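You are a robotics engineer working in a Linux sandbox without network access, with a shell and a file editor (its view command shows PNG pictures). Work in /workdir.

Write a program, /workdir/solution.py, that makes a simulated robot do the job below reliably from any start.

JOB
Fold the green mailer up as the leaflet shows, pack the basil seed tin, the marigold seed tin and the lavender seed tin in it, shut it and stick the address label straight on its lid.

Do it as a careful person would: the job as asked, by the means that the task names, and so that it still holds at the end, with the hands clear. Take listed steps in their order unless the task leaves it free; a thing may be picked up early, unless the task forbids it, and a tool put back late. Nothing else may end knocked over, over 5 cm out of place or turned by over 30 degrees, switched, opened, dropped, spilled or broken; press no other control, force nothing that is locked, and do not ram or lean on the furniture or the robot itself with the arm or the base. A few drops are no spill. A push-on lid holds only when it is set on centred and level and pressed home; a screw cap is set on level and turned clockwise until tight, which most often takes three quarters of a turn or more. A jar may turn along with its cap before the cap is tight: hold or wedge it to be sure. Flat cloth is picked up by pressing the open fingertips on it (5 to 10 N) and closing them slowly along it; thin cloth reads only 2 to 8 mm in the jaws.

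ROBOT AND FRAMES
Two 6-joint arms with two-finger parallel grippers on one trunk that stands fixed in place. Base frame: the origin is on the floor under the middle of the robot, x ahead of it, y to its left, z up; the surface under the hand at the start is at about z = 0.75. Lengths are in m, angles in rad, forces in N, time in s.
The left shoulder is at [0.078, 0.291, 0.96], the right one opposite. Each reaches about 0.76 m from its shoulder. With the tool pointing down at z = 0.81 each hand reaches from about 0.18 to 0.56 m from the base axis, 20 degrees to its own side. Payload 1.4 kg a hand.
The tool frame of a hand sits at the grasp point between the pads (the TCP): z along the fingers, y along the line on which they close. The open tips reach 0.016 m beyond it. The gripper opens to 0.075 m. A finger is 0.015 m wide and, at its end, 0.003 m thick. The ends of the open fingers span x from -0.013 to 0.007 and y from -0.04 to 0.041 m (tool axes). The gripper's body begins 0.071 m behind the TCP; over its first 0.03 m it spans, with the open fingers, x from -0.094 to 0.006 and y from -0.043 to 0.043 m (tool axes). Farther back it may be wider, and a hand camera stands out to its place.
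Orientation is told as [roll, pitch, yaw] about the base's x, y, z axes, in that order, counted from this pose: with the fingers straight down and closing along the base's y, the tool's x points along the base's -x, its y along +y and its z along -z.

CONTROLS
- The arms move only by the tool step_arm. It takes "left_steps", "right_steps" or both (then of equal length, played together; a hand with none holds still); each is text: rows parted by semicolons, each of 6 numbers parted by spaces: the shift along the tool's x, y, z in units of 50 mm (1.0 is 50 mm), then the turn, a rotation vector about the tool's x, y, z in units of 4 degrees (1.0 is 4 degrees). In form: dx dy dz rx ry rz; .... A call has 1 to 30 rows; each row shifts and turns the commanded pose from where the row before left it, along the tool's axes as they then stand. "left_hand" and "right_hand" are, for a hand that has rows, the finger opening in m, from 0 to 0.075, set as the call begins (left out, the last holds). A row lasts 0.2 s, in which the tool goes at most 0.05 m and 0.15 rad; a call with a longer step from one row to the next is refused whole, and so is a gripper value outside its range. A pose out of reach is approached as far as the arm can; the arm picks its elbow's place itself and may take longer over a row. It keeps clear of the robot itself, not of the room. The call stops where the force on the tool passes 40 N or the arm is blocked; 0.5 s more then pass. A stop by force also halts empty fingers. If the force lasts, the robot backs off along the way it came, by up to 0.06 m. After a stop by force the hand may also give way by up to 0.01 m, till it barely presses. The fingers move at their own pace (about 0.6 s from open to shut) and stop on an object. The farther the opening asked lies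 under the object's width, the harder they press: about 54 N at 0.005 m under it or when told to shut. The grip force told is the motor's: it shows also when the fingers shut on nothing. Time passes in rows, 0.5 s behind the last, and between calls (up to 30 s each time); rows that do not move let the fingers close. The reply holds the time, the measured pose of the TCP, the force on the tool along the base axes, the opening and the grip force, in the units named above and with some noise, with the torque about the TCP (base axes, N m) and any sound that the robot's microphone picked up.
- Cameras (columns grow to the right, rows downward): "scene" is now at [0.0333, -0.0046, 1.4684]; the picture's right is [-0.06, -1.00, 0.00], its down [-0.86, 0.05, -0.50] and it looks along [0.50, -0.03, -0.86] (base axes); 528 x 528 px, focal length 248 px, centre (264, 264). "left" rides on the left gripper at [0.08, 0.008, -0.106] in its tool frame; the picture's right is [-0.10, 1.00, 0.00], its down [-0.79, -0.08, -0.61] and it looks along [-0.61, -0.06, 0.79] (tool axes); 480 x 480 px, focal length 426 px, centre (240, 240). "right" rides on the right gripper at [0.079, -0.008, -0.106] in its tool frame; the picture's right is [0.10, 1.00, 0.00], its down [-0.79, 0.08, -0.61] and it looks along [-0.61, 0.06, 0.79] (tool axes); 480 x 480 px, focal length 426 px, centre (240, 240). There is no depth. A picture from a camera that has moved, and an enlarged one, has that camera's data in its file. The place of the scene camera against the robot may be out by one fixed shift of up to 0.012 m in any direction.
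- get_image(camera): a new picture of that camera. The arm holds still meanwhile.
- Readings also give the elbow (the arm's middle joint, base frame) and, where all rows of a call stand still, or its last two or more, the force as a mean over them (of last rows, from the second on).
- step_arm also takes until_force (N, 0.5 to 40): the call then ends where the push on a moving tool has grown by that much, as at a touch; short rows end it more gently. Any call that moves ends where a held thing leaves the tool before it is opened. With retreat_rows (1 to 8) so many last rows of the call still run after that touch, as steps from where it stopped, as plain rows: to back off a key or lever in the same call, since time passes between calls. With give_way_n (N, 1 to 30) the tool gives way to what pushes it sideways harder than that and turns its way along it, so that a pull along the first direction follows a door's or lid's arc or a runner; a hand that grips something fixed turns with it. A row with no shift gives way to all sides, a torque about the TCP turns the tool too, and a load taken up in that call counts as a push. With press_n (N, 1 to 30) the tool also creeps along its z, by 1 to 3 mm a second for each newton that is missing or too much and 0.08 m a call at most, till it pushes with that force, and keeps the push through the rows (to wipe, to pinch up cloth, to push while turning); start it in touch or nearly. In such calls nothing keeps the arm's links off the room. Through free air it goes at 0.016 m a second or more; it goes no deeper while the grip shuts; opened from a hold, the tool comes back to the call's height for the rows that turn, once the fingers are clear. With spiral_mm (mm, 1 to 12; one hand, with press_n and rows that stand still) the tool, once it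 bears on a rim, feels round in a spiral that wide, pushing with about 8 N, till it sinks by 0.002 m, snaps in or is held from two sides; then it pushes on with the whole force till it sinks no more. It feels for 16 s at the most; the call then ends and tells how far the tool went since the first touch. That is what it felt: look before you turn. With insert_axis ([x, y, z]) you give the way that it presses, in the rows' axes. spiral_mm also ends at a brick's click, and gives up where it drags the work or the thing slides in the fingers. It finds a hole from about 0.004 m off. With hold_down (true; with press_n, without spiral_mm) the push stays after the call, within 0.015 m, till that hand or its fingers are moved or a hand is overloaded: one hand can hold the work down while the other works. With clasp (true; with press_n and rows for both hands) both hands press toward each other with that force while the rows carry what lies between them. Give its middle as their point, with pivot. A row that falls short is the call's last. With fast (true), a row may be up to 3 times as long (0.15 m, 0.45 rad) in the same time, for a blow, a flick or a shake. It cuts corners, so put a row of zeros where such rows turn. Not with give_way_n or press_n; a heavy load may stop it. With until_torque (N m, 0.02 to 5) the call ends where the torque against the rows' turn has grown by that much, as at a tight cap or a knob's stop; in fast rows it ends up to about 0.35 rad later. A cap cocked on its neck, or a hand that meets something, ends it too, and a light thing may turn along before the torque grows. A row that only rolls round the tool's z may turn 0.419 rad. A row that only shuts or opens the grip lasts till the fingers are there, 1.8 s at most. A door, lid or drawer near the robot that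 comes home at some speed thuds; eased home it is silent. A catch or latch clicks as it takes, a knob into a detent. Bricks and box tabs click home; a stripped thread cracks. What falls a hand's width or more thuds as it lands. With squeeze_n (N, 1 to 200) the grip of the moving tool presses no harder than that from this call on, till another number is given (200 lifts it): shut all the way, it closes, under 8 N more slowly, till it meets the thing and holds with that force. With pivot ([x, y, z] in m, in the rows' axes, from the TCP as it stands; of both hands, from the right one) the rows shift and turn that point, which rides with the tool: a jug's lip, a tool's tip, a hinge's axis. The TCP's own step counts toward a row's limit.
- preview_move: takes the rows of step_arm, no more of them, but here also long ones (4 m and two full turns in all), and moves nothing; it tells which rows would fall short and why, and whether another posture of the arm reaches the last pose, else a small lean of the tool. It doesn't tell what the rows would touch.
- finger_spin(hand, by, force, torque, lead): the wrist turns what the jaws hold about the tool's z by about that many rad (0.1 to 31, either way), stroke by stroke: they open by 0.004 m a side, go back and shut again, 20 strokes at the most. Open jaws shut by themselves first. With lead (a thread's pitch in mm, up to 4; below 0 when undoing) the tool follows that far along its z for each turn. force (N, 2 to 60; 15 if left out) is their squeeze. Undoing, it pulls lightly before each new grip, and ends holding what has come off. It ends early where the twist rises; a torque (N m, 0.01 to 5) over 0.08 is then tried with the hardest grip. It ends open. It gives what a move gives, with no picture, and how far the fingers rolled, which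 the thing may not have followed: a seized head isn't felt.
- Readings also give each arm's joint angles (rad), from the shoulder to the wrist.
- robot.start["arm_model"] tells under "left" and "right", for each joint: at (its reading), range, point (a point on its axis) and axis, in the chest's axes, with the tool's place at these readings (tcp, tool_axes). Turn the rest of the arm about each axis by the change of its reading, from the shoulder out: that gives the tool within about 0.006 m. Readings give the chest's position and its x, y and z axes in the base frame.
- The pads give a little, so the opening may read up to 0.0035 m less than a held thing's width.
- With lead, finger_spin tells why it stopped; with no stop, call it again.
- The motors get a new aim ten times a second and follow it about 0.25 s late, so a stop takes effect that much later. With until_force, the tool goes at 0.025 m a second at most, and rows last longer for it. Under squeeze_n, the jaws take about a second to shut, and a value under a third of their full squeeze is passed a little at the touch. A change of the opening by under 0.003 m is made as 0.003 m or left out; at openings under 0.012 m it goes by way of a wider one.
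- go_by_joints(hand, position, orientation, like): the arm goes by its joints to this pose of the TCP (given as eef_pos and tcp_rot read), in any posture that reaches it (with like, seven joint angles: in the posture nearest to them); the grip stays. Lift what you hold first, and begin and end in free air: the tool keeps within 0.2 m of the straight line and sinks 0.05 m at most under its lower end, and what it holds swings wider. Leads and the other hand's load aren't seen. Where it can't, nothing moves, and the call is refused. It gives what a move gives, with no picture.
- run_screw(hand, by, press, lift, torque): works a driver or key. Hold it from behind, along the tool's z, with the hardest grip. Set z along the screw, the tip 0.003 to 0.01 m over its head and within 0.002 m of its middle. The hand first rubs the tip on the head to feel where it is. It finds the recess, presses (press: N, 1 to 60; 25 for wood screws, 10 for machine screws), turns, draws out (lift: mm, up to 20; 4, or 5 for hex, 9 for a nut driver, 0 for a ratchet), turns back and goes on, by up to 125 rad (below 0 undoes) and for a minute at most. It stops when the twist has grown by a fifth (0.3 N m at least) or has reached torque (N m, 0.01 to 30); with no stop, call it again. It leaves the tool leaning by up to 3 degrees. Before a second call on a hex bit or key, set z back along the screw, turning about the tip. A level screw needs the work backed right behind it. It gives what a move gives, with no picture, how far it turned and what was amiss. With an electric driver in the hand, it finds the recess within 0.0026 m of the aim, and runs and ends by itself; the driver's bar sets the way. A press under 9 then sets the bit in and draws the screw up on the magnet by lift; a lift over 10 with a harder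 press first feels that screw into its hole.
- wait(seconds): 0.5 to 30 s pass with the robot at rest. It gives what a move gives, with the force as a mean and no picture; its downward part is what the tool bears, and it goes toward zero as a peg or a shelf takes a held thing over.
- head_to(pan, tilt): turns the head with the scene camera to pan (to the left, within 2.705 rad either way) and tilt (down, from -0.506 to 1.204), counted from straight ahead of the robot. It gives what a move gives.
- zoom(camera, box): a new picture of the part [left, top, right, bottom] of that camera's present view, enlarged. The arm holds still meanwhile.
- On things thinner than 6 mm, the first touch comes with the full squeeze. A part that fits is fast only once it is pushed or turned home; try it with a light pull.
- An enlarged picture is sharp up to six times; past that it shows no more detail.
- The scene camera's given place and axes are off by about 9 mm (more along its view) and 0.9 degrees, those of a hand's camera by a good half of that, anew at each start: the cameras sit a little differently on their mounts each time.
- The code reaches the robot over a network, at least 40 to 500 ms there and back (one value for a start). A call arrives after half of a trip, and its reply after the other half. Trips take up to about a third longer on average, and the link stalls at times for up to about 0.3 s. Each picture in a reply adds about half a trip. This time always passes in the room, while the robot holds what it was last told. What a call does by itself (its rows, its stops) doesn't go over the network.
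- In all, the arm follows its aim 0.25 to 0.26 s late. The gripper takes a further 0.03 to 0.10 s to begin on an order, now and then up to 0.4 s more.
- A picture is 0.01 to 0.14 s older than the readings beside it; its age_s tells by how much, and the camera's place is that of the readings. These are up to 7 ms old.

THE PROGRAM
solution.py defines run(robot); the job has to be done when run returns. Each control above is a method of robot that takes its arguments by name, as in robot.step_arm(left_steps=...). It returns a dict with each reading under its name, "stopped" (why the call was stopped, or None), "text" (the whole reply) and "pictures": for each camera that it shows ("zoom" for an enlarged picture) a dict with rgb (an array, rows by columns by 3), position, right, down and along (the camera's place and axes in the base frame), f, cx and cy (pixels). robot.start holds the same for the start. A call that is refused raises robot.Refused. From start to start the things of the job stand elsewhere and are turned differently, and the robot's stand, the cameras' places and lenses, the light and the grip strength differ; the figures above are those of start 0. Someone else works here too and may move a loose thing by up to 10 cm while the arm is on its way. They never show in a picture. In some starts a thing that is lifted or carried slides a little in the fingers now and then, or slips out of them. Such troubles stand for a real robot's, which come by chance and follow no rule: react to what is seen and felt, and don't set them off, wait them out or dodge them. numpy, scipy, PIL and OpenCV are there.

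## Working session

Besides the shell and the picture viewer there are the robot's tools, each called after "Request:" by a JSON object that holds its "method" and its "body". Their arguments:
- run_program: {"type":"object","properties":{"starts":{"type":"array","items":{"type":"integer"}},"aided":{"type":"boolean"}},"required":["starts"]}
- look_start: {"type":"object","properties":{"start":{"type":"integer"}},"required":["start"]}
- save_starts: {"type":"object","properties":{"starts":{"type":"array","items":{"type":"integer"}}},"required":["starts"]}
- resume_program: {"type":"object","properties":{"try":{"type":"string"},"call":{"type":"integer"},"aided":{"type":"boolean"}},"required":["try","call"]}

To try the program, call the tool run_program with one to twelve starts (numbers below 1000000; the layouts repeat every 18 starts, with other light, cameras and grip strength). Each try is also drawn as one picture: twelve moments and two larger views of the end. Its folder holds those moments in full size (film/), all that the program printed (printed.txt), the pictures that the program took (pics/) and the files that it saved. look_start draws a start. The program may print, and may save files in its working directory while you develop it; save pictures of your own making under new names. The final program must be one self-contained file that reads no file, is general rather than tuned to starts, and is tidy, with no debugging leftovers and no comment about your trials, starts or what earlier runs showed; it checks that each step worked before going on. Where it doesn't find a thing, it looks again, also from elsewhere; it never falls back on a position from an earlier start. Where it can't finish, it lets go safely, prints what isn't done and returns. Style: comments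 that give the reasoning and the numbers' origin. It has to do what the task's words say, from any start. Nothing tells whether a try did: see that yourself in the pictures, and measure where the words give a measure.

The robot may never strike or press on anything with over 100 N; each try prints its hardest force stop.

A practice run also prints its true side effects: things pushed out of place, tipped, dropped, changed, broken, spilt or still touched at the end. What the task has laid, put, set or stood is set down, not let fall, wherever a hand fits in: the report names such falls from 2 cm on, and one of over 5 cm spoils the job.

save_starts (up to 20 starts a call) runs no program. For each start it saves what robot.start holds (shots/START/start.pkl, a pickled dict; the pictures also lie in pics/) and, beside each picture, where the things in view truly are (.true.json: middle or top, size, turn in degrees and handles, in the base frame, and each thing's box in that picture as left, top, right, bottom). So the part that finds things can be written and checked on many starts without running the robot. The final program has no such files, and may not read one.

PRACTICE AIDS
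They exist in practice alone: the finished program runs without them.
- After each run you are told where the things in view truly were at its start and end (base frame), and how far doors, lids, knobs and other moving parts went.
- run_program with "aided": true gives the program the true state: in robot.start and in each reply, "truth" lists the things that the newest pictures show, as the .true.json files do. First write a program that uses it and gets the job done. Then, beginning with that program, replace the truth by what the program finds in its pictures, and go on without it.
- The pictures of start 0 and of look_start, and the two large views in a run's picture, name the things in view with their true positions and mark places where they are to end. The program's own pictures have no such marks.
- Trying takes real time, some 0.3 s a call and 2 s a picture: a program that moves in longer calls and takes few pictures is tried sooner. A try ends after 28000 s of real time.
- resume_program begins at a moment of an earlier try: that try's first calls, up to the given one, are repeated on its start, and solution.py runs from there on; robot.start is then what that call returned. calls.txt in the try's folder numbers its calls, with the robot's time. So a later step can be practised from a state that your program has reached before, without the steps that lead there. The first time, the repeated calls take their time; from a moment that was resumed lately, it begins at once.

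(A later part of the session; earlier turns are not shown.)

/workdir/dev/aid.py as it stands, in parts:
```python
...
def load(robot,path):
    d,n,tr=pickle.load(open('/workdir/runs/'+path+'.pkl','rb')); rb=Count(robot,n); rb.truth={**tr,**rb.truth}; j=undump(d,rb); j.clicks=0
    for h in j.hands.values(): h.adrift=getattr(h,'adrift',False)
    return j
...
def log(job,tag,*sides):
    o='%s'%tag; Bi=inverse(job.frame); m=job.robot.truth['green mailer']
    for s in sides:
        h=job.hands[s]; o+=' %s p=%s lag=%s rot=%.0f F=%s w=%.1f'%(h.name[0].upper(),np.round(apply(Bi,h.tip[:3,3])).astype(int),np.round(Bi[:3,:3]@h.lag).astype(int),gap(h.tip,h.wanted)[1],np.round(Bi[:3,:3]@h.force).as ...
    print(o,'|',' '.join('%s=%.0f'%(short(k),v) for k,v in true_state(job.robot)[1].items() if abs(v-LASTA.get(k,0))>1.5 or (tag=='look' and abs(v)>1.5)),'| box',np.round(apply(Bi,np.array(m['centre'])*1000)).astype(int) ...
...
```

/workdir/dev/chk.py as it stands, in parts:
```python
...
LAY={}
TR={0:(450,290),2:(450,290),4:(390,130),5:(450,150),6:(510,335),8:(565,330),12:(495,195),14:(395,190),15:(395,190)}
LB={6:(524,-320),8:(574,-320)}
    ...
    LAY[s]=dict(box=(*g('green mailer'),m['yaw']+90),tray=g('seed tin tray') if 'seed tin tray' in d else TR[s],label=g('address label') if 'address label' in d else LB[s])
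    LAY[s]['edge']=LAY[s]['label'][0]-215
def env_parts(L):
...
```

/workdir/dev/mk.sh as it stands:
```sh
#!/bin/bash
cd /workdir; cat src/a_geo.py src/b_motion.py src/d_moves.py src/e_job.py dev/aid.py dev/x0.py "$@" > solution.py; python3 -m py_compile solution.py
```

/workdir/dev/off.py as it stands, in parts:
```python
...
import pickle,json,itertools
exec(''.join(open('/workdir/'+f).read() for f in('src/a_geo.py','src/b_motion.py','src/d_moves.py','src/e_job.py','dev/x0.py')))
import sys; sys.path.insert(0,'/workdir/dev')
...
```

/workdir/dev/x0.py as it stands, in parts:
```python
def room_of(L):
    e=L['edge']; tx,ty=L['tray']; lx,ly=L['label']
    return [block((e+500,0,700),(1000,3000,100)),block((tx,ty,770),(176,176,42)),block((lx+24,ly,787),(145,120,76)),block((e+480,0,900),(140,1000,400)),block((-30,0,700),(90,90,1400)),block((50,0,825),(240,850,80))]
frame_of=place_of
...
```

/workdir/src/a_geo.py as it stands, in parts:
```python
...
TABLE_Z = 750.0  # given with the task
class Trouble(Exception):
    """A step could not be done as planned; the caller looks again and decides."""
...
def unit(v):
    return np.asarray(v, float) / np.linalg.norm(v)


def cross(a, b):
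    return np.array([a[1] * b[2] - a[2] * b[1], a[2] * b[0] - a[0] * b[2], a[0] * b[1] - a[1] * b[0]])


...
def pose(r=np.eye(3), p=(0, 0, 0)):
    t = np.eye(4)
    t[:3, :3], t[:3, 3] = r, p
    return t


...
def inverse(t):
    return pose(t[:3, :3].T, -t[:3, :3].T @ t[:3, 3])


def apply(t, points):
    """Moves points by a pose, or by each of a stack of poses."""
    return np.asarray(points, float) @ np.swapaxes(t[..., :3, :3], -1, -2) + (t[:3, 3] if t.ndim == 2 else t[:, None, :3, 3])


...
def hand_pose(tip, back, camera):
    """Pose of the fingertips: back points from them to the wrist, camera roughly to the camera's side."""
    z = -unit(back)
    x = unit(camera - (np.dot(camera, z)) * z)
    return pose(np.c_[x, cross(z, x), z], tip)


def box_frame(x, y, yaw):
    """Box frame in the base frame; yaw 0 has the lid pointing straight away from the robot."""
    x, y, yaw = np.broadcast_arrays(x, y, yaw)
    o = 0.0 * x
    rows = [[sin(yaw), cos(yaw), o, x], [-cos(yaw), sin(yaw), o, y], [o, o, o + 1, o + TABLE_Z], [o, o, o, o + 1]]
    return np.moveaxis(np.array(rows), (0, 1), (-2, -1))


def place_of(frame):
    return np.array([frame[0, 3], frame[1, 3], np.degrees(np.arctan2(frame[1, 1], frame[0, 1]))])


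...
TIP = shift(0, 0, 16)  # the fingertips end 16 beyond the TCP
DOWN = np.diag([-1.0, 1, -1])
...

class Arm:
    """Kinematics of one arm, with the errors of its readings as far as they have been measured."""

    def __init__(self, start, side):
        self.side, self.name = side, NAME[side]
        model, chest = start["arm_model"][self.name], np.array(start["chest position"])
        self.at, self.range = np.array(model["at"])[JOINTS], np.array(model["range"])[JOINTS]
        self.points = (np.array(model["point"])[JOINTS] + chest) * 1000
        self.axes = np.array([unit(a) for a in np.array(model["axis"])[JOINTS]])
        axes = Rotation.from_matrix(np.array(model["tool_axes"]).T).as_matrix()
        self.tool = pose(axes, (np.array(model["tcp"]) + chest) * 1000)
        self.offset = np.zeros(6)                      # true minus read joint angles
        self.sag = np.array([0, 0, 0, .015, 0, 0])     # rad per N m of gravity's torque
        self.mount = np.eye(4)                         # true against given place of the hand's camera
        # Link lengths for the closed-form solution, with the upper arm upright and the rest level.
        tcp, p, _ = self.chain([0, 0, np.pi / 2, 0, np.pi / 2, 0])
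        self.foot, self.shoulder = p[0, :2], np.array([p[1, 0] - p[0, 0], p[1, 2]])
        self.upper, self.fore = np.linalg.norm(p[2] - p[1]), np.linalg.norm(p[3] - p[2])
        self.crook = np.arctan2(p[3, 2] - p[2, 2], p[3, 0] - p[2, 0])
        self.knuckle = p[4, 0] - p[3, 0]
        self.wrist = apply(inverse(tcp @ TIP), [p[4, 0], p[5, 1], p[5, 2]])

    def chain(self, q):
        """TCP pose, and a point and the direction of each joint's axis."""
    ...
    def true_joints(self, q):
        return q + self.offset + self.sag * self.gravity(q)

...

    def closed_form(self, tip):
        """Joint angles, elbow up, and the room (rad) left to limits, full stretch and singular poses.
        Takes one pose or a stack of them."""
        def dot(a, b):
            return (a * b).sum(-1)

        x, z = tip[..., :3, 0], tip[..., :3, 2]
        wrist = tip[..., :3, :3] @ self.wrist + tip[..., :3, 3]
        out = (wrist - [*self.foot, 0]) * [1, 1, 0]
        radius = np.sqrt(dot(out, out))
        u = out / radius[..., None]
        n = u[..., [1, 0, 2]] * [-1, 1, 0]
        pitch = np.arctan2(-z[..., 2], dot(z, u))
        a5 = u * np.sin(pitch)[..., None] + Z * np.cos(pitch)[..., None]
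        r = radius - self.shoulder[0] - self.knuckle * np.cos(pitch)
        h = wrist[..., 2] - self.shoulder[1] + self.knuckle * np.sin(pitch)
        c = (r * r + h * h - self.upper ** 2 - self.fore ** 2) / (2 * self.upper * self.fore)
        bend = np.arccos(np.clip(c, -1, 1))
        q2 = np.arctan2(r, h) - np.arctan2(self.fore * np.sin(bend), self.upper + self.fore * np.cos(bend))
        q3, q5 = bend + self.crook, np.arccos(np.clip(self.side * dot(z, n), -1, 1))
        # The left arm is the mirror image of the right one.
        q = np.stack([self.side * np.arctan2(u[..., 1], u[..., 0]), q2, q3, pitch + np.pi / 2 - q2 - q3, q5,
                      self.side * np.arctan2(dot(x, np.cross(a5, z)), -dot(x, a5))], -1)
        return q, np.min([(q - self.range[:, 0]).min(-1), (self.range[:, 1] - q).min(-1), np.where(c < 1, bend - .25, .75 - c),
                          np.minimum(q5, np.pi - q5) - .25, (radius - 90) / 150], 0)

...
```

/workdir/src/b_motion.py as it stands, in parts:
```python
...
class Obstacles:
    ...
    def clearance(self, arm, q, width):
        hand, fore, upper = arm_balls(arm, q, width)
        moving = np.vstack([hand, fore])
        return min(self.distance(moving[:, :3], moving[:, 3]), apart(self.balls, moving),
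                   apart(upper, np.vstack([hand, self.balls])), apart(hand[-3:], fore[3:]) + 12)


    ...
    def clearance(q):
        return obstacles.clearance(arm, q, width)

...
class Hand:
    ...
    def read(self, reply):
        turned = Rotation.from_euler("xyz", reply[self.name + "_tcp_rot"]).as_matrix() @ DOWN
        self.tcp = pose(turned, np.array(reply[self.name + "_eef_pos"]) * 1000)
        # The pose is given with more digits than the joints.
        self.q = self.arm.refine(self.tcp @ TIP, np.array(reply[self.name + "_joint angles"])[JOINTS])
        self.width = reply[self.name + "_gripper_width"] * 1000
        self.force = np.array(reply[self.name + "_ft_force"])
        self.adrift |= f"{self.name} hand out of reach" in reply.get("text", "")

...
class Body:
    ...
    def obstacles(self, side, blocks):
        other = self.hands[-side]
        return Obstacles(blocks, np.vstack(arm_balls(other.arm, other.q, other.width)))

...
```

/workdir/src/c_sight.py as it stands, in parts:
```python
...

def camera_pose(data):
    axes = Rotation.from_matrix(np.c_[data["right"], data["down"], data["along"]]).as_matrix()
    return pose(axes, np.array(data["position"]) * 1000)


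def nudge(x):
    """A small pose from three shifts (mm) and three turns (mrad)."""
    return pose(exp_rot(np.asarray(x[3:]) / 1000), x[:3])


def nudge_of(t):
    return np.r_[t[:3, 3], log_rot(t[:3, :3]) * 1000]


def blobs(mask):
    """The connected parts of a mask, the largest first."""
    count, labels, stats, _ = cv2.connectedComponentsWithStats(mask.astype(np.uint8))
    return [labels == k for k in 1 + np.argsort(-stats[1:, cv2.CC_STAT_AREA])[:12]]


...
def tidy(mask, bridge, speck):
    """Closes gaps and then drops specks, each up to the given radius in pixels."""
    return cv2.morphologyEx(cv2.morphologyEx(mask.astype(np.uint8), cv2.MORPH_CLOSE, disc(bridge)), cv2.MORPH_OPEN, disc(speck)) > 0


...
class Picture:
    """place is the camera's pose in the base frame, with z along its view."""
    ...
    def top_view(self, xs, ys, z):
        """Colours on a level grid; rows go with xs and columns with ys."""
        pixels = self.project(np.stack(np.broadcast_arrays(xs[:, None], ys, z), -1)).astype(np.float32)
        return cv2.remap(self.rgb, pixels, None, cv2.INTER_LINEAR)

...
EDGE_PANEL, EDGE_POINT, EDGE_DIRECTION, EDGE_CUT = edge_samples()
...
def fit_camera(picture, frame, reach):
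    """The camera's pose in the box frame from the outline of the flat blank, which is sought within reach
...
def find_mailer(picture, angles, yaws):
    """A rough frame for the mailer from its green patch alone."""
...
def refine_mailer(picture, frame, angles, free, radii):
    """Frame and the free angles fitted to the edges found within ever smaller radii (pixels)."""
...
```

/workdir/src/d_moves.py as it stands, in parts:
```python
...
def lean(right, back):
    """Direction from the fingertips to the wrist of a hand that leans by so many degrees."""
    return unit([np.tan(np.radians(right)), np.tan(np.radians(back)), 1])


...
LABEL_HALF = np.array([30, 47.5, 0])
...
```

```bash
cd /workdir && cat > src/c_things.py <<'E'


# ---------------------------------------------------------------- seeing the other things
# Sizes and heights were measured on enlarged pictures.

TRAY_SIDE, TRAY_FLOOR, TRAY_RIM = 170, 24, 31
TIN_RADIUS, TIN_HEIGHT, TIN_RING = 21, 17, 17.7  # a white ring is printed round the name on each lid
TIN_HUES = {"basil": 135, "marigold": 27, "lavender": 270, "tomato": 358}
FEEDER_TOP = 75


def rectangles(mask, xs, ys):
    """Middle, short and long side, direction of the long side and filled share of each patch of a top view."""
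    step = xs[1] - xs[0]
    for contour in cv2.findContours(mask.astype(np.uint8), cv2.RETR_EXTERNAL, cv2.CHAIN_APPROX_NONE)[0]:
        if len(contour) * step > 100:
            corners = cv2.boxPoints(cv2.minAreaRect(contour))[:, ::-1] * step + (xs[0], ys[0])
            short, long = sorted(np.diff(corners[:3], axis=0), key=np.linalg.norm)
            sides = np.linalg.norm([short, long], axis=1) + step
            yield corners.mean(0), sides, unit([*long, 0]) * np.sign(long[0] or 1), cv2.contourArea(contour) * step ** 2 / sides.prod()


def axes_round(point, half, step):
    return [np.arange(middle - half, middle + half, step) for middle in point[:2]]


def find_table_edge(picture, frame):
    """The first straight line across the table on the way from the mailer to the robot."""
    xs, ys = np.arange(frame[0, 3] - 30, 100, -1.0), np.arange(-330, 250, 4.0)
    light = np.log(picture.top_view(xs, ys, TABLE_Z).sum(-1) + 15)
    steps = np.abs(np.median(light[:-6] - light[6:], axis=1))
    first = np.argmax(steps > min(.12, .6 * steps.max()))
    return xs[3 + first + np.argmax(steps[first:first + 8])]


def paper(view):
    """Paper is the brightest of the pale things."""
    pale = view.min(-1)
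    return (pale > .55 * np.percentile(pale, 99)) & (pale > .6 * view.max(-1))


def find_leaflet(picture, edge):
    """The x at which the leaflet stands; only clutter lies beyond."""
    xs, ys = np.arange(edge + 250, edge + 750, 3.0), np.arange(-600, 400, 3.0)
    sheets = blobs(tidy(paper(picture.top_view(xs, ys, TABLE_Z)), 2, 5))
    if not sheets:
        raise Trouble("the leaflet is not in view")
    return xs[np.argmax(sheets[0].sum(1) > 30)]


def find_tray(picture):
    """The pose of the one square of its size that is coloured like wood."""
    xs, ys = np.arange(150, 800, 2.0), np.arange(-650, 650, 2.0)
    red, green, blue = np.moveaxis(picture.top_view(xs, ys, TABLE_Z + TRAY_RIM), -1, 0)
    wood = tidy((red - blue > .33 * red + 8) & (green < red), 3, 1)
    options = [(np.abs(sides - TRAY_SIDE).max(), *middle, *ahead) for middle, sides, ahead, _ in rectangles(wood, xs, ys)]
    if not options or min(options)[0] > 35:
        raise Trouble("the tray is not in view")
    _, x, y, *ahead = min(options)
    return pose(np.c_[ahead, cross(Z, ahead), Z], (x, y, TABLE_Z))


def find_tins(picture, near, half, floor):
    """{name: foot} of the tins that stand within half of a point, on something floor above the table."""
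    step, top = .5, TABLE_Z + floor + TIN_HEIGHT
    xs, ys = axes_round(near, half + TIN_RADIUS, step)
    view = picture.top_view(xs, ys, top)
    pale = np.log(view.min(-1) + 20)
    lines = np.clip(cv2.GaussianBlur(pale, (0, 0), .5 / step) - cv2.GaussianBlur(pale, (0, 0), 1.6 / step), -.04, .04) / .04
    radius = np.hypot(*np.mgrid[-50:51, -50:51]) * step
    ring, beside = np.abs(radius - TIN_RING) < .6, np.abs(np.abs(radius - TIN_RING) - 1.8) < .6
    match = cv2.filter2D(lines, -1, ring / ring.sum() / 2 - beside / beside.sum() / 2)
    found = {}
    for _ in range(4):
        row, column = np.unravel_index(match.argmax(), match.shape)
        if match[row, column] < .3:
            break
        away = np.hypot(xs[:, None] - xs[row], ys - ys[column])
        colour = np.median(view[away < TIN_RING - 2], axis=0)
        hue = cv2.cvtColor(colour[None, None] / 255, cv2.COLOR_RGB2HSV)[0, 0, 0]
        name = min(TIN_HUES, key=lambda name: abs((TIN_HUES[name] - hue + 180) % 360 - 180))
        found.setdefault(name, np.array([xs[row], ys[column], TABLE_Z + floor]))
        if globals().get('VERBOSE'): print('      ring %.2f hue %.0f' % (match[row, column], hue), name)  #D
        match[away < 1.7 * TIN_RADIUS] = 0
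    return found


def find_label(picture, near, half, z):
    """The pose of the label if it lies level at about this height, with x along it and away from the
    robot, and how much larger than life it looks."""
    step = max(.5, half / 300)
    xs, ys = axes_round(near, half, step)
    pale = picture.top_view(xs, ys, z).min(-1)
    options = []
    for share in (.5, .7):
        white = pale > share * np.percentile(pale, 99.7) + (1 - share) * np.median(pale)
        for middle, sides, ahead, filled in rectangles(tidy(white, 3 / step, 2 / step), xs, ys):
            ratios = sides / (2 * LABEL_HALF[:2])
            if np.abs(ratios - 1).max() < .15 and filled > .8:
                options.append((share + np.ptp(ratios) - filled, *middle, ratios.mean(), *ahead))
    if not options:
        raise Trouble("the label is not in view")
    _, x, y, ratio, *ahead = min(options)
    return pose(np.c_[ahead, cross(Z, ahead), Z], (x, y, z)), ratio


# ---------------------------------------------------------------- calibration

class Calibration:
    """Fits the errors of the arms' readings and of the three cameras' places to views of the flat blank."""
    # The spread to be expected, after the task's figures: for each arm the joints' zeros (mrad), their sag
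    # (mrad per N m) and the camera's mount (mm, mrad); and the scene camera's place (mm, mrad).
    ARM = np.array([20, 25, 25, 50, 40, 40, .1, 1, 3, 5, 8, .1, 3.5, 3.5, 3.5, 7, 7, 7])
    SCENE = np.array([10, 10, 14, 16, 16, 16])
    SAG = np.array([0, 0, -1, 15, 0, 0])

    def __init__(self, arms, scene):
        self.arms, self.given, self.scene = arms, scene, scene
        self.views, self.places, self.errors = [], np.zeros((0, 3)), np.zeros(42)

    def new_place(self, frame):
        """The blank may have been moved, so the following views get a place of their own."""
        self.places = np.vstack([self.places, place_of(frame)])

    @property
    def frame(self):
        return box_frame(*self.places[-1])

    def add(self, side, q, camera, covariance):
        """side is 0 for the scene camera. An arm strays from its model by about 1 mm and 3 mrad."""
        stray = np.diag([1, 1, 1, 9, 9, 9]) * (1 if side else .05)
        self.views.append((side, q, camera, np.linalg.cholesky(np.linalg.inv(covariance + stray)).T, len(self.places) - 1))
        self.solve()

    def use(self, x):
        self.errors, self.places = x[:42], x[42:].reshape(-1, 3)
        self.scene = self.given @ nudge(x[36:42] * self.SCENE)
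        for arm, errors in zip(self.arms.values(), x[:36].reshape(2, -1) * self.ARM):
            arm.offset, arm.sag, arm.mount = errors[:6] / 1000, (self.SAG + errors[6:12]) / 1000, nudge(errors[12:])

    def solve(self):
        def misfit(x):
            self.use(x)
            rows = [self.errors, (x[42:] - start[42:]) / 100]
            for side, q, camera, weight, number in self.views:
                place = self.arms[side].camera(q) if side else self.scene
                row = weight @ nudge_of(inverse(box_frame(*self.places[number])) @ place @ inverse(camera))
                rows.append(row / (1 + row @ row / 40) ** .25)  # a view that fits badly counts less
            return np.concatenate(rows)

        start = np.r_[self.errors, self.places.ravel()]
        self.use(least_squares(misfit, start, max_nfev=4).x)


def survey_views(arm, frame, obstacles, count):
    """Joint angles for views of the blank's outline, as unlike as can be; the first sees the most of it."""
    random, options = np.random.default_rng(1), []
    outline = apply(frame, EDGE_POINT[EDGE_CUT])
    for _ in range(4000):
        back = lean(*random.uniform(-48, 48, 2))
        tip = hand_pose(apply(frame, random.uniform((-170, -110, 60), (170, 200, 230))), back, random.normal(size=3))
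        q, room = arm.closed_form(tip)
        seen = apply(inverse(tip @ inverse(TIP) @ arm.lens), outline)
        across, down = seen[:, :2].T / seen[:, 2].clip(1)
        # The fingers fill the lower part of the picture.
        points = ((np.abs(across) < .5) & (down > -.5) & (down < -.05 + .5 * np.abs(across))).sum()
        if room > .25 and points > 60 and obstacles.clearance(arm, q, 75) > 40:
            options.append((points, *q))
    if len(options) < count:
        raise Trouble(f"the {arm.name} hand has no view of the mailer")
    options = np.array(sorted(options, reverse=True))[:, 1:]
    chosen = [0]
    while len(chosen) < count:
        chosen.append(cdist(options * (2, 2, 2, 1.5, 1.5, .6), options[chosen] * (2, 2, 2, 1.5, 1.5, .6)).min(1).argmax())
    tour, rest = chosen[:1], chosen[1:]
    while rest:
        tour.append(rest.pop(np.abs(options[rest] - options[tour[-1]]).max(1).argmin()))
    return options[tour]
E
python3 - <<'E'
s=open('/workdir/src/a_geo.py').read()
s=s.replace('''        self.mount = np.eye(4)                         # true against given place of the hand's camera
''','''        self.lens = inverse(tcp_pose(start, self.name)) @ camera_pose(start["pictures"][self.name])
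        self.mount = np.eye(4)                         # true against given place of the hand's camera
''')
s=s.replace('''    def closed_form(self, tip):''','''    def camera(self, q):
        return self.chain(self.true_joints(q))[0] @ self.lens @ self.mount

    def closed_form(self, tip):''')
s=s.replace('''class Arm:
''','''def tcp_pose(reply, name):
    return pose(Rotation.from_euler("xyz", reply[name + "_tcp_rot"]).as_matrix() @ DOWN, np.array(reply[name + "_eef_pos"]) * 1000)


def camera_pose(data):
    axes = Rotation.from_matrix(np.c_[data["right"], data["down"], data["along"]]).as_matrix()
    return pose(axes, np.array(data["position"]) * 1000)


class Arm:
''')
open('/workdir/src/a_geo.py','w').write(s)
s=open('/workdir/src/c_sight.py').read()
a=s.index('def camera_pose'); b=s.index('def nudge(x)'); s=s[:a]+s[b:]
open('/workdir/src/c_sight.py','w').write(s)
s=open('/workdir/src/b_motion.py').read()
s=s.replace('''        turned = Rotation.from_euler("xyz", reply[self.name + "_tcp_rot"]).as_matrix() @ DOWN
        self.tcp = pose(turned, np.array(reply[self.name + "_eef_pos"]) * 1000)
''','''        self.tcp = tcp_pose(reply, self.name)
''')
open('/workdir/src/b_motion.py','w').write(s)
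E
cat > dev/lib.py <<'E'
import pickle,time,sys,glob,json
exec(''.join(open('/workdir/src/'+f).read() for f in('a_geo.py','b_motion.py','c_sight.py','c_things.py','d_moves.py')))
np.set_printoptions(precision=1,suppress=True,linewidth=200)
E
cat > dev/v1.py <<'E'
exec(open('/workdir/dev/lib.py').read()); VERBOSE=len(sys.argv)>1
for s in range(18,24):
    D=pickle.load(open(f'/workdir/runs/073_start{s}/data.pkl','rb')); T=D['truth']; m=T['green mailer']; tr=box_frame(m['centre'][0]*1000,m['centre'][1]*1000,m['yaw']+90); c=lambda n:np.array(T[n]['centre'])*1000
    P=Picture(D['wide'],camera_pose(D['wide'])); F=find_mailer(P,{},range(-180,180,6))
    P=Picture(D['mailer'],camera_pose(D['mailer'])); F2,_=refine_mailer(P,F,{},[],(20,12,6,3)); cam,cov=fit_camera(P,F2,12); C=tr@cam
    W=Picture(D['wide'],C); t=time.time(); e=find_table_edge(W,tr); lf=find_leaflet(W,e); tray=find_tray(W); lab,r=find_label(W,(450,-100),650,825)
    lab2,r2=find_label(Picture(D['label'],C),lab[:3,3],90,825); tins=find_tins(Picture(D['tray'],C),tray[:3,3],90,24)
    print(s,'edge',(e-c('address label')[0]+215).round(1),'leaf',lf-e,'tray',(tray[:3,3]-c('seed tin tray'))[:2],'lab',(lab[:3,3]-c('address label'))[:2],'%.3f'%r,(lab2[:3,3]-c('address label'))[:2],'%.3f %.1f'%(r2,np.degrees(lab2[1,0])),*[(v-c(k+' seed tin'))[:2] for k,v in tins.items()],'%.1fs'%(time.time()-t))
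E
python3 dev/v1.py 1 | tail -22
```

```text
      ring 0.69 hue 29 marigold
      ring 0.66 hue 277 lavender
18 edge 12.0 leaf 523.0 tray [-3.4 -4.2] lab [-0.2  1.3] 1.037 [0.6 0.6] 1.014 0.0 [-0.4 -2.2] [ 0.1 -2.7] [-0.4 -2.2] [-0.4 -2.7] 0.1s
      ring 0.76 hue 115 basil
      ring 0.73 hue 6 tomato
      ring 0.70 hue 27 marigold
      ring 0.69 hue 296 lavender
19 edge 11.0 leaf 514.0 tray [ 1.4 -2.3] lab [-2.3  1.3] 1.037 [-2.7  1. ] 1.009 -0.7 [ 3.4 -1.8] [ 3.4 -1.8] [ 2.4 -1.8] [ 3.9 -1.3] 0.1s
      ring 0.68 hue 5 tomato
      ring 0.63 hue 28 marigold
      ring 0.60 hue 122 basil
      ring 0.57 hue 284 lavender
20 edge 11.0 leaf 520.0 tray [-2.8 -4.4] lab [-0.2 -0.8] 1.037 [-0.2  0.2] 1.020 -0.0 [ 0.2 -2.4] [ 1.2 -1.9] [ 1.2 -3.4] [ 0.2 -3.4] 0.1s
      ring 0.70 hue 29 marigold
      ring 0.68 hue 118 basil
      ring 0.67 hue 9 tomato
      ring 0.57 hue 298 lavender
21 edge 11.0 leaf 523.0 tray [-3.1 -3. ] lab [-0.3  1.5] 1.037 [-0.4  1.2] 1.016 -0.4 [ 0.4 -1.5] [ 0.9 -1.5] [ 0.4 -1.5] [ 0.9 -2. ] 0.1s
      ring 0.77 hue 5 tomato
      ring 0.71 hue 116 basil
      ring 0.71 hue 25 marigold
      ring 0.66 hue 294 lavenderTraceback (most recent call last):
  File "/workdir/dev/v1.py", line 8, in <module>
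    print(s,'edge',(e-c('address label')[0]+215).round(1),'leaf',lf-e,'tray',(tray[:3,3]-c('seed tin tray'))[:2],'lab',(lab[:3,3]-c('address label'))[:2],'%.3f'%r,(lab2[:3,3]-c('address label'))[:2],'%.3f %.1f'%(r2,np.degrees(lab2[1,0])),*[(v-c(k+' seed tin'))[:2] for k,v in tins.items()],'%.1fs'%(time.time()-t))
                                                                                                                                                                                                                                                   ~^^^^^^^^^^^^^^^
  File "/workdir/dev/v1.py", line 3, in <lambda>
    D=pickle.load(open(f'/workdir/runs/073_start{s}/data.pkl','rb')); T=D['truth']; m=T['green mailer']; tr=box_frame(m['centre'][0]*1000,m['centre'][1]*1000,m['yaw']+90); c=lambda n:np.array(T[n]['centre'])*1000
                                                                                                                                                                                                ~^^^
KeyError: 'tomato seed tin'
```

```bash
cd /workdir && cat > /tmp/t.py <<'E'
exec(open('/workdir/dev/lib.py').read()); ims=[]
for s in (18,21,22):
    D=pickle.load(open(f'/workdir/runs/073_start{s}/data.pkl','rb')); T=D['truth']; m=T['green mailer']; tr=box_frame(m['centre'][0]*1000,m['centre'][1]*1000,m['yaw']+90)
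    P=Picture(D['wide'],camera_pose(D['wide'])); F=find_mailer(P,{},range(-180,180,6))
    P=Picture(D['mailer'],camera_pose(D['mailer'])); F2,_=refine_mailer(P,F,{},[],(20,12,6,3)); cam,cov=fit_camera(P,F2,12); C=tr@cam
    W=Picture(D['wide'],C); e=T['address label']['centre'][0]*1000-215
    xs=np.arange(e+30,e-50,-4.); print(s,'edge',np.median(W.top_view(xs,np.arange(-330,250,4.),750).sum(-1),axis=1).astype(int))
    xs=np.arange(e+380,e+560,12.); v=W.top_view(xs,np.arange(-600,400,3.),750).min(-1); print('  leaf 75%',np.percentile(v,75,axis=1).astype(int),'p99',np.percentile(W.top_view(np.arange(e+250,e+750,3.),np.arange(-600,400,3.),750).min(-1),[50,99]))
E
python3 /tmp/t.py
```

```text
18 edge [289 287 282 282 257  98  91 102 150  75  84  94  99 103 104 108 112 115 116 117]
  leaf 75% [ 98  95  90  85 109 157 174 181 184 166 149 132 136 151 158] p99 [ 98.9 235. ]
21 edge [275 276 275 274 249 113  83  98 147 130 133 139 143 120  71  68  76  85  90  91]
  leaf 75% [ 96  92  91  89 140 162 174 180 180 161 148 144 144 150 150] p99 [ 99.8 236.2]
22 edge [234 234 232 227 223 101  95  96 103  98  99  97  99 176 188 191 191 191 192 192]
  leaf 75% [ 91  86  84  81 118 131 141 146 146 126 122 116 124 126 148] p99 [ 83.6 211.6]
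```

```bash
cd /workdir && python3 - <<'E'
s=open('/workdir/src/c_things.py').read()
a=s.index('def find_table_edge'); b=s.index('def find_tray')
s=s[:a]+'''def first_step(xs, light):
    """The first of the xs, which are 1 apart, at which the light changes abruptly."""
    steps = np.abs(np.log(light[6:] + 5) - np.log(light[:-6] + 5))
    first = np.argmax(steps > min(.2, .6 * steps.max()))
    return xs[3 + first + np.argmax(steps[first:first + 8])]


def find_table_edge(picture, frame):
    """The first straight line across the picture on the way from the mailer to the robot."""
    xs = np.arange(frame[0, 3] - 20, 100, -1.0)
    return first_step(xs, np.median(picture.top_view(xs, np.arange(-450, 350, 4.0), TABLE_Z).mean(-1), axis=1))


def find_leaflet(picture, frame):
    """The x at which the wide, pale leaflet stands; only clutter lies beyond."""
    xs = np.arange(frame[0, 3] + 100, 1000, 1.0)
    return first_step(xs, np.percentile(picture.top_view(xs, np.arange(-600, 400, 4.0), TABLE_Z).min(-1), 75, axis=1))


'''+s[b:]
s=s.replace("sides = np.linalg.norm([short, long], axis=1) + step","sides = np.linalg.norm([short, long], axis=1)")
s=s.replace('{"basil": 135, "marigold": 27, "lavender": 270, "tomato": 358}','{"basil": 125, "marigold": 29, "lavender": 282, "tomato": 3}')
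open('/workdir/src/c_things.py','w').write(s)
s=open('/workdir/dev/v1.py').read()
s=s.replace("find_leaflet(W,e)","find_leaflet(W,tr)").replace("for k,v in tins.items()]","for k,v in tins.items() if k+' seed tin' in T]").replace("+215","+203")
open('/workdir/dev/v1.py','w').write(s)
E
python3 dev/v1.py; sed -i "s/\['label'\]\[0\]-215/['label'][0]-203/; s/2:(450,290)/2:(453,347)/; s/4:(390,130)/4:(394,141)/" dev/chk.py; sed -i 's/block((e+480,0,900)/block((e+484,0,900)/' dev/x0.py; sed -i "s#'src/d_moves.py'#'src/c_sight.py','src/c_things.py','src/d_moves.py'#" dev/off.py; sed -i 's#src/d_moves.py#src/c_sight.py src/c_things.py src/d_moves.py#' dev/mk.sh; (python3 dev/plan.py 0 1 2 3 4 5 6 7 8 > /tmp/p1 & python3 dev/plan.py 9 10 11 12 13 14 15 16 17 > /tmp/p2; wait; cat /tmp/p1; tail -9 /tmp/p2)
```

```text
18 edge 0.0 leaf 417.0 tray [-3.4 -4.2] lab [-0.2  1.3] 1.007 [0.6 0.6] 1.007 0.0 [-0.4 -2.2] [ 0.1 -2.7] [-0.4 -2.2] [-0.4 -2.7] 0.1s
19 edge -1.0 leaf 410.0 tray [ 1.4 -2.3] lab [-2.3  1.3] 1.007 [-2.7  1. ] 1.003 -0.7 [ 3.4 -1.8] [ 3.4 -1.8] [ 2.4 -1.8] [ 3.9 -1.3] 0.1s
20 edge 0.0 leaf 415.0 tray [-2.8 -4.4] lab [-0.2 -0.8] 1.007 [-0.2  0.2] 1.014 -0.0 [ 0.2 -2.4] [ 1.2 -1.9] [ 1.2 -3.4] [ 0.2 -3.4] 0.1s
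21 edge -1.0 leaf 415.0 tray [-3.1 -3. ] lab [-0.3  1.5] 1.007 [-0.4  1.2] 1.009 -0.4 [ 0.4 -1.5] [ 0.9 -1.5] [ 0.4 -1.5] [ 0.9 -2. ] 0.1s
22 edge 0.0 leaf 415.0 tray [-3. -3.] lab [1.1 0.7] 0.978 [1.1 0.7] 1.011 -0.5 [-1.5 -2. ] [-0.5 -1.5] [-1.5 -2. ] 0.1s
23 edge 1.0 leaf 416.0 tray [-2.  -3.4] lab [-0.2 -0.3] 1.007 [-0.9  0.4] 1.012 -0.6 [ 1.5 -2.4] [ 2.  -2.4] [ 2.5 -1.9] [ 2.5 -2.9] 0.1s
     fro      bac      earRf    earRb    earLf    earLb    sidR     sidL     winL     winR     tucR     
     fro      bac      earRf    earRb    earLf    earLb    sidR     sidL     winL     winR     tucR     Traceback (most recent call last):
  File "/workdir/dev/plan.py", line 22, in <module>
    try: getattr(j,'fold_'+n)(*a)
         ~~~~~~~~~~~~~~~~~~~~^^^^
  File "<string>", line 1417, in fold_front
  File "/workdir/dev/plan.py", line 12, in place_for
    try: way,grip=P.way(now,goal,wall_grips(s.angles['front']) if s.angles['front']>60 else drag_grips(),card)
                                                                                            ~~~~~~~~~~^^
TypeError: drag_grips() missing 1 required positional argument: 'shut'
Traceback (most recent call last):
  File "/workdir/dev/plan.py", line 22, in <module>
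    try: getattr(j,'fold_'+n)(*a)
         ~~~~~~~~~~~~~~~~~~~~^^^^
  File "<string>", line 1417, in fold_front
  File "/workdir/dev/plan.py", line 12, in place_for
    try: way,grip=P.way(now,goal,wall_grips(s.angles['front']) if s.angles['front']>60 else drag_grips(),card)
                                                                                            ~~~~~~~~~~^^
TypeError: drag_grips() missing 1 required positional argument: 'shut'
```

```bash
cd /workdir; ls; ls src dev; wc -l src/* dev/*.py; cat dev/mk.sh
```

```text
__pycache__
dev
pics
runs
shots
solution.py
src
start0
view
dev:
aid.py
chk.py
e1.py
e2.py
e3.py
e4.py
e5.py
e6.py
e7.py
e8.py
e9.py
errfit.py
flat.py
geo.py
kin.py
lab.py
lib.py
mk.sh
mont.py
mot.py
off.py
plan.py
rect.py
shape.py
v1.py
x0.py
x0_old.py
x1.py
x2.py
x3.py
x4.py
x5.py
x6.py
x7.py
x8.py
y1.py
y2.py

src:
a_geo.py
b_motion.py
c_sight.py
c_things.py
d_moves.py
e_job.py
   290 src/a_geo.py
   384 src/b_motion.py
   219 src/c_sight.py
   173 src/c_things.py
   216 src/d_moves.py
   446 src/e_job.py
    60 dev/aid.py
    75 dev/chk.py
    27 dev/e1.py
    17 dev/e2.py
    20 dev/e3.py
    22 dev/e4.py
    24 dev/e5.py
    22 dev/e6.py
    31 dev/e7.py
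    23 dev/e8.py
    13 dev/e9.py
    38 dev/errfit.py
    57 dev/flat.py
    82 dev/geo.py
    49 dev/kin.py
    11 dev/lab.py
     3 dev/lib.py
    16 dev/mont.py
   134 dev/mot.py
    24 dev/off.py
    25 dev/plan.py
    17 dev/rect.py
    34 dev/shape.py
     8 dev/v1.py
    28 dev/x0.py
    88 dev/x0_old.py
    30 dev/x1.py
    11 dev/x2.py
    10 dev/x3.py
    24 dev/x4.py
    17 dev/x5.py
    20 dev/x6.py
    20 dev/x7.py
    20 dev/x8.py
    10 dev/y1.py
     7 dev/y2.py
  2845 total
#!/bin/bash
cd /workdir; cat src/a_geo.py src/b_motion.py src/c_sight.py src/c_things.py src/d_moves.py src/e_job.py dev/aid.py dev/x0.py "$@" > solution.py; python3 -m py_compile solution.py
```

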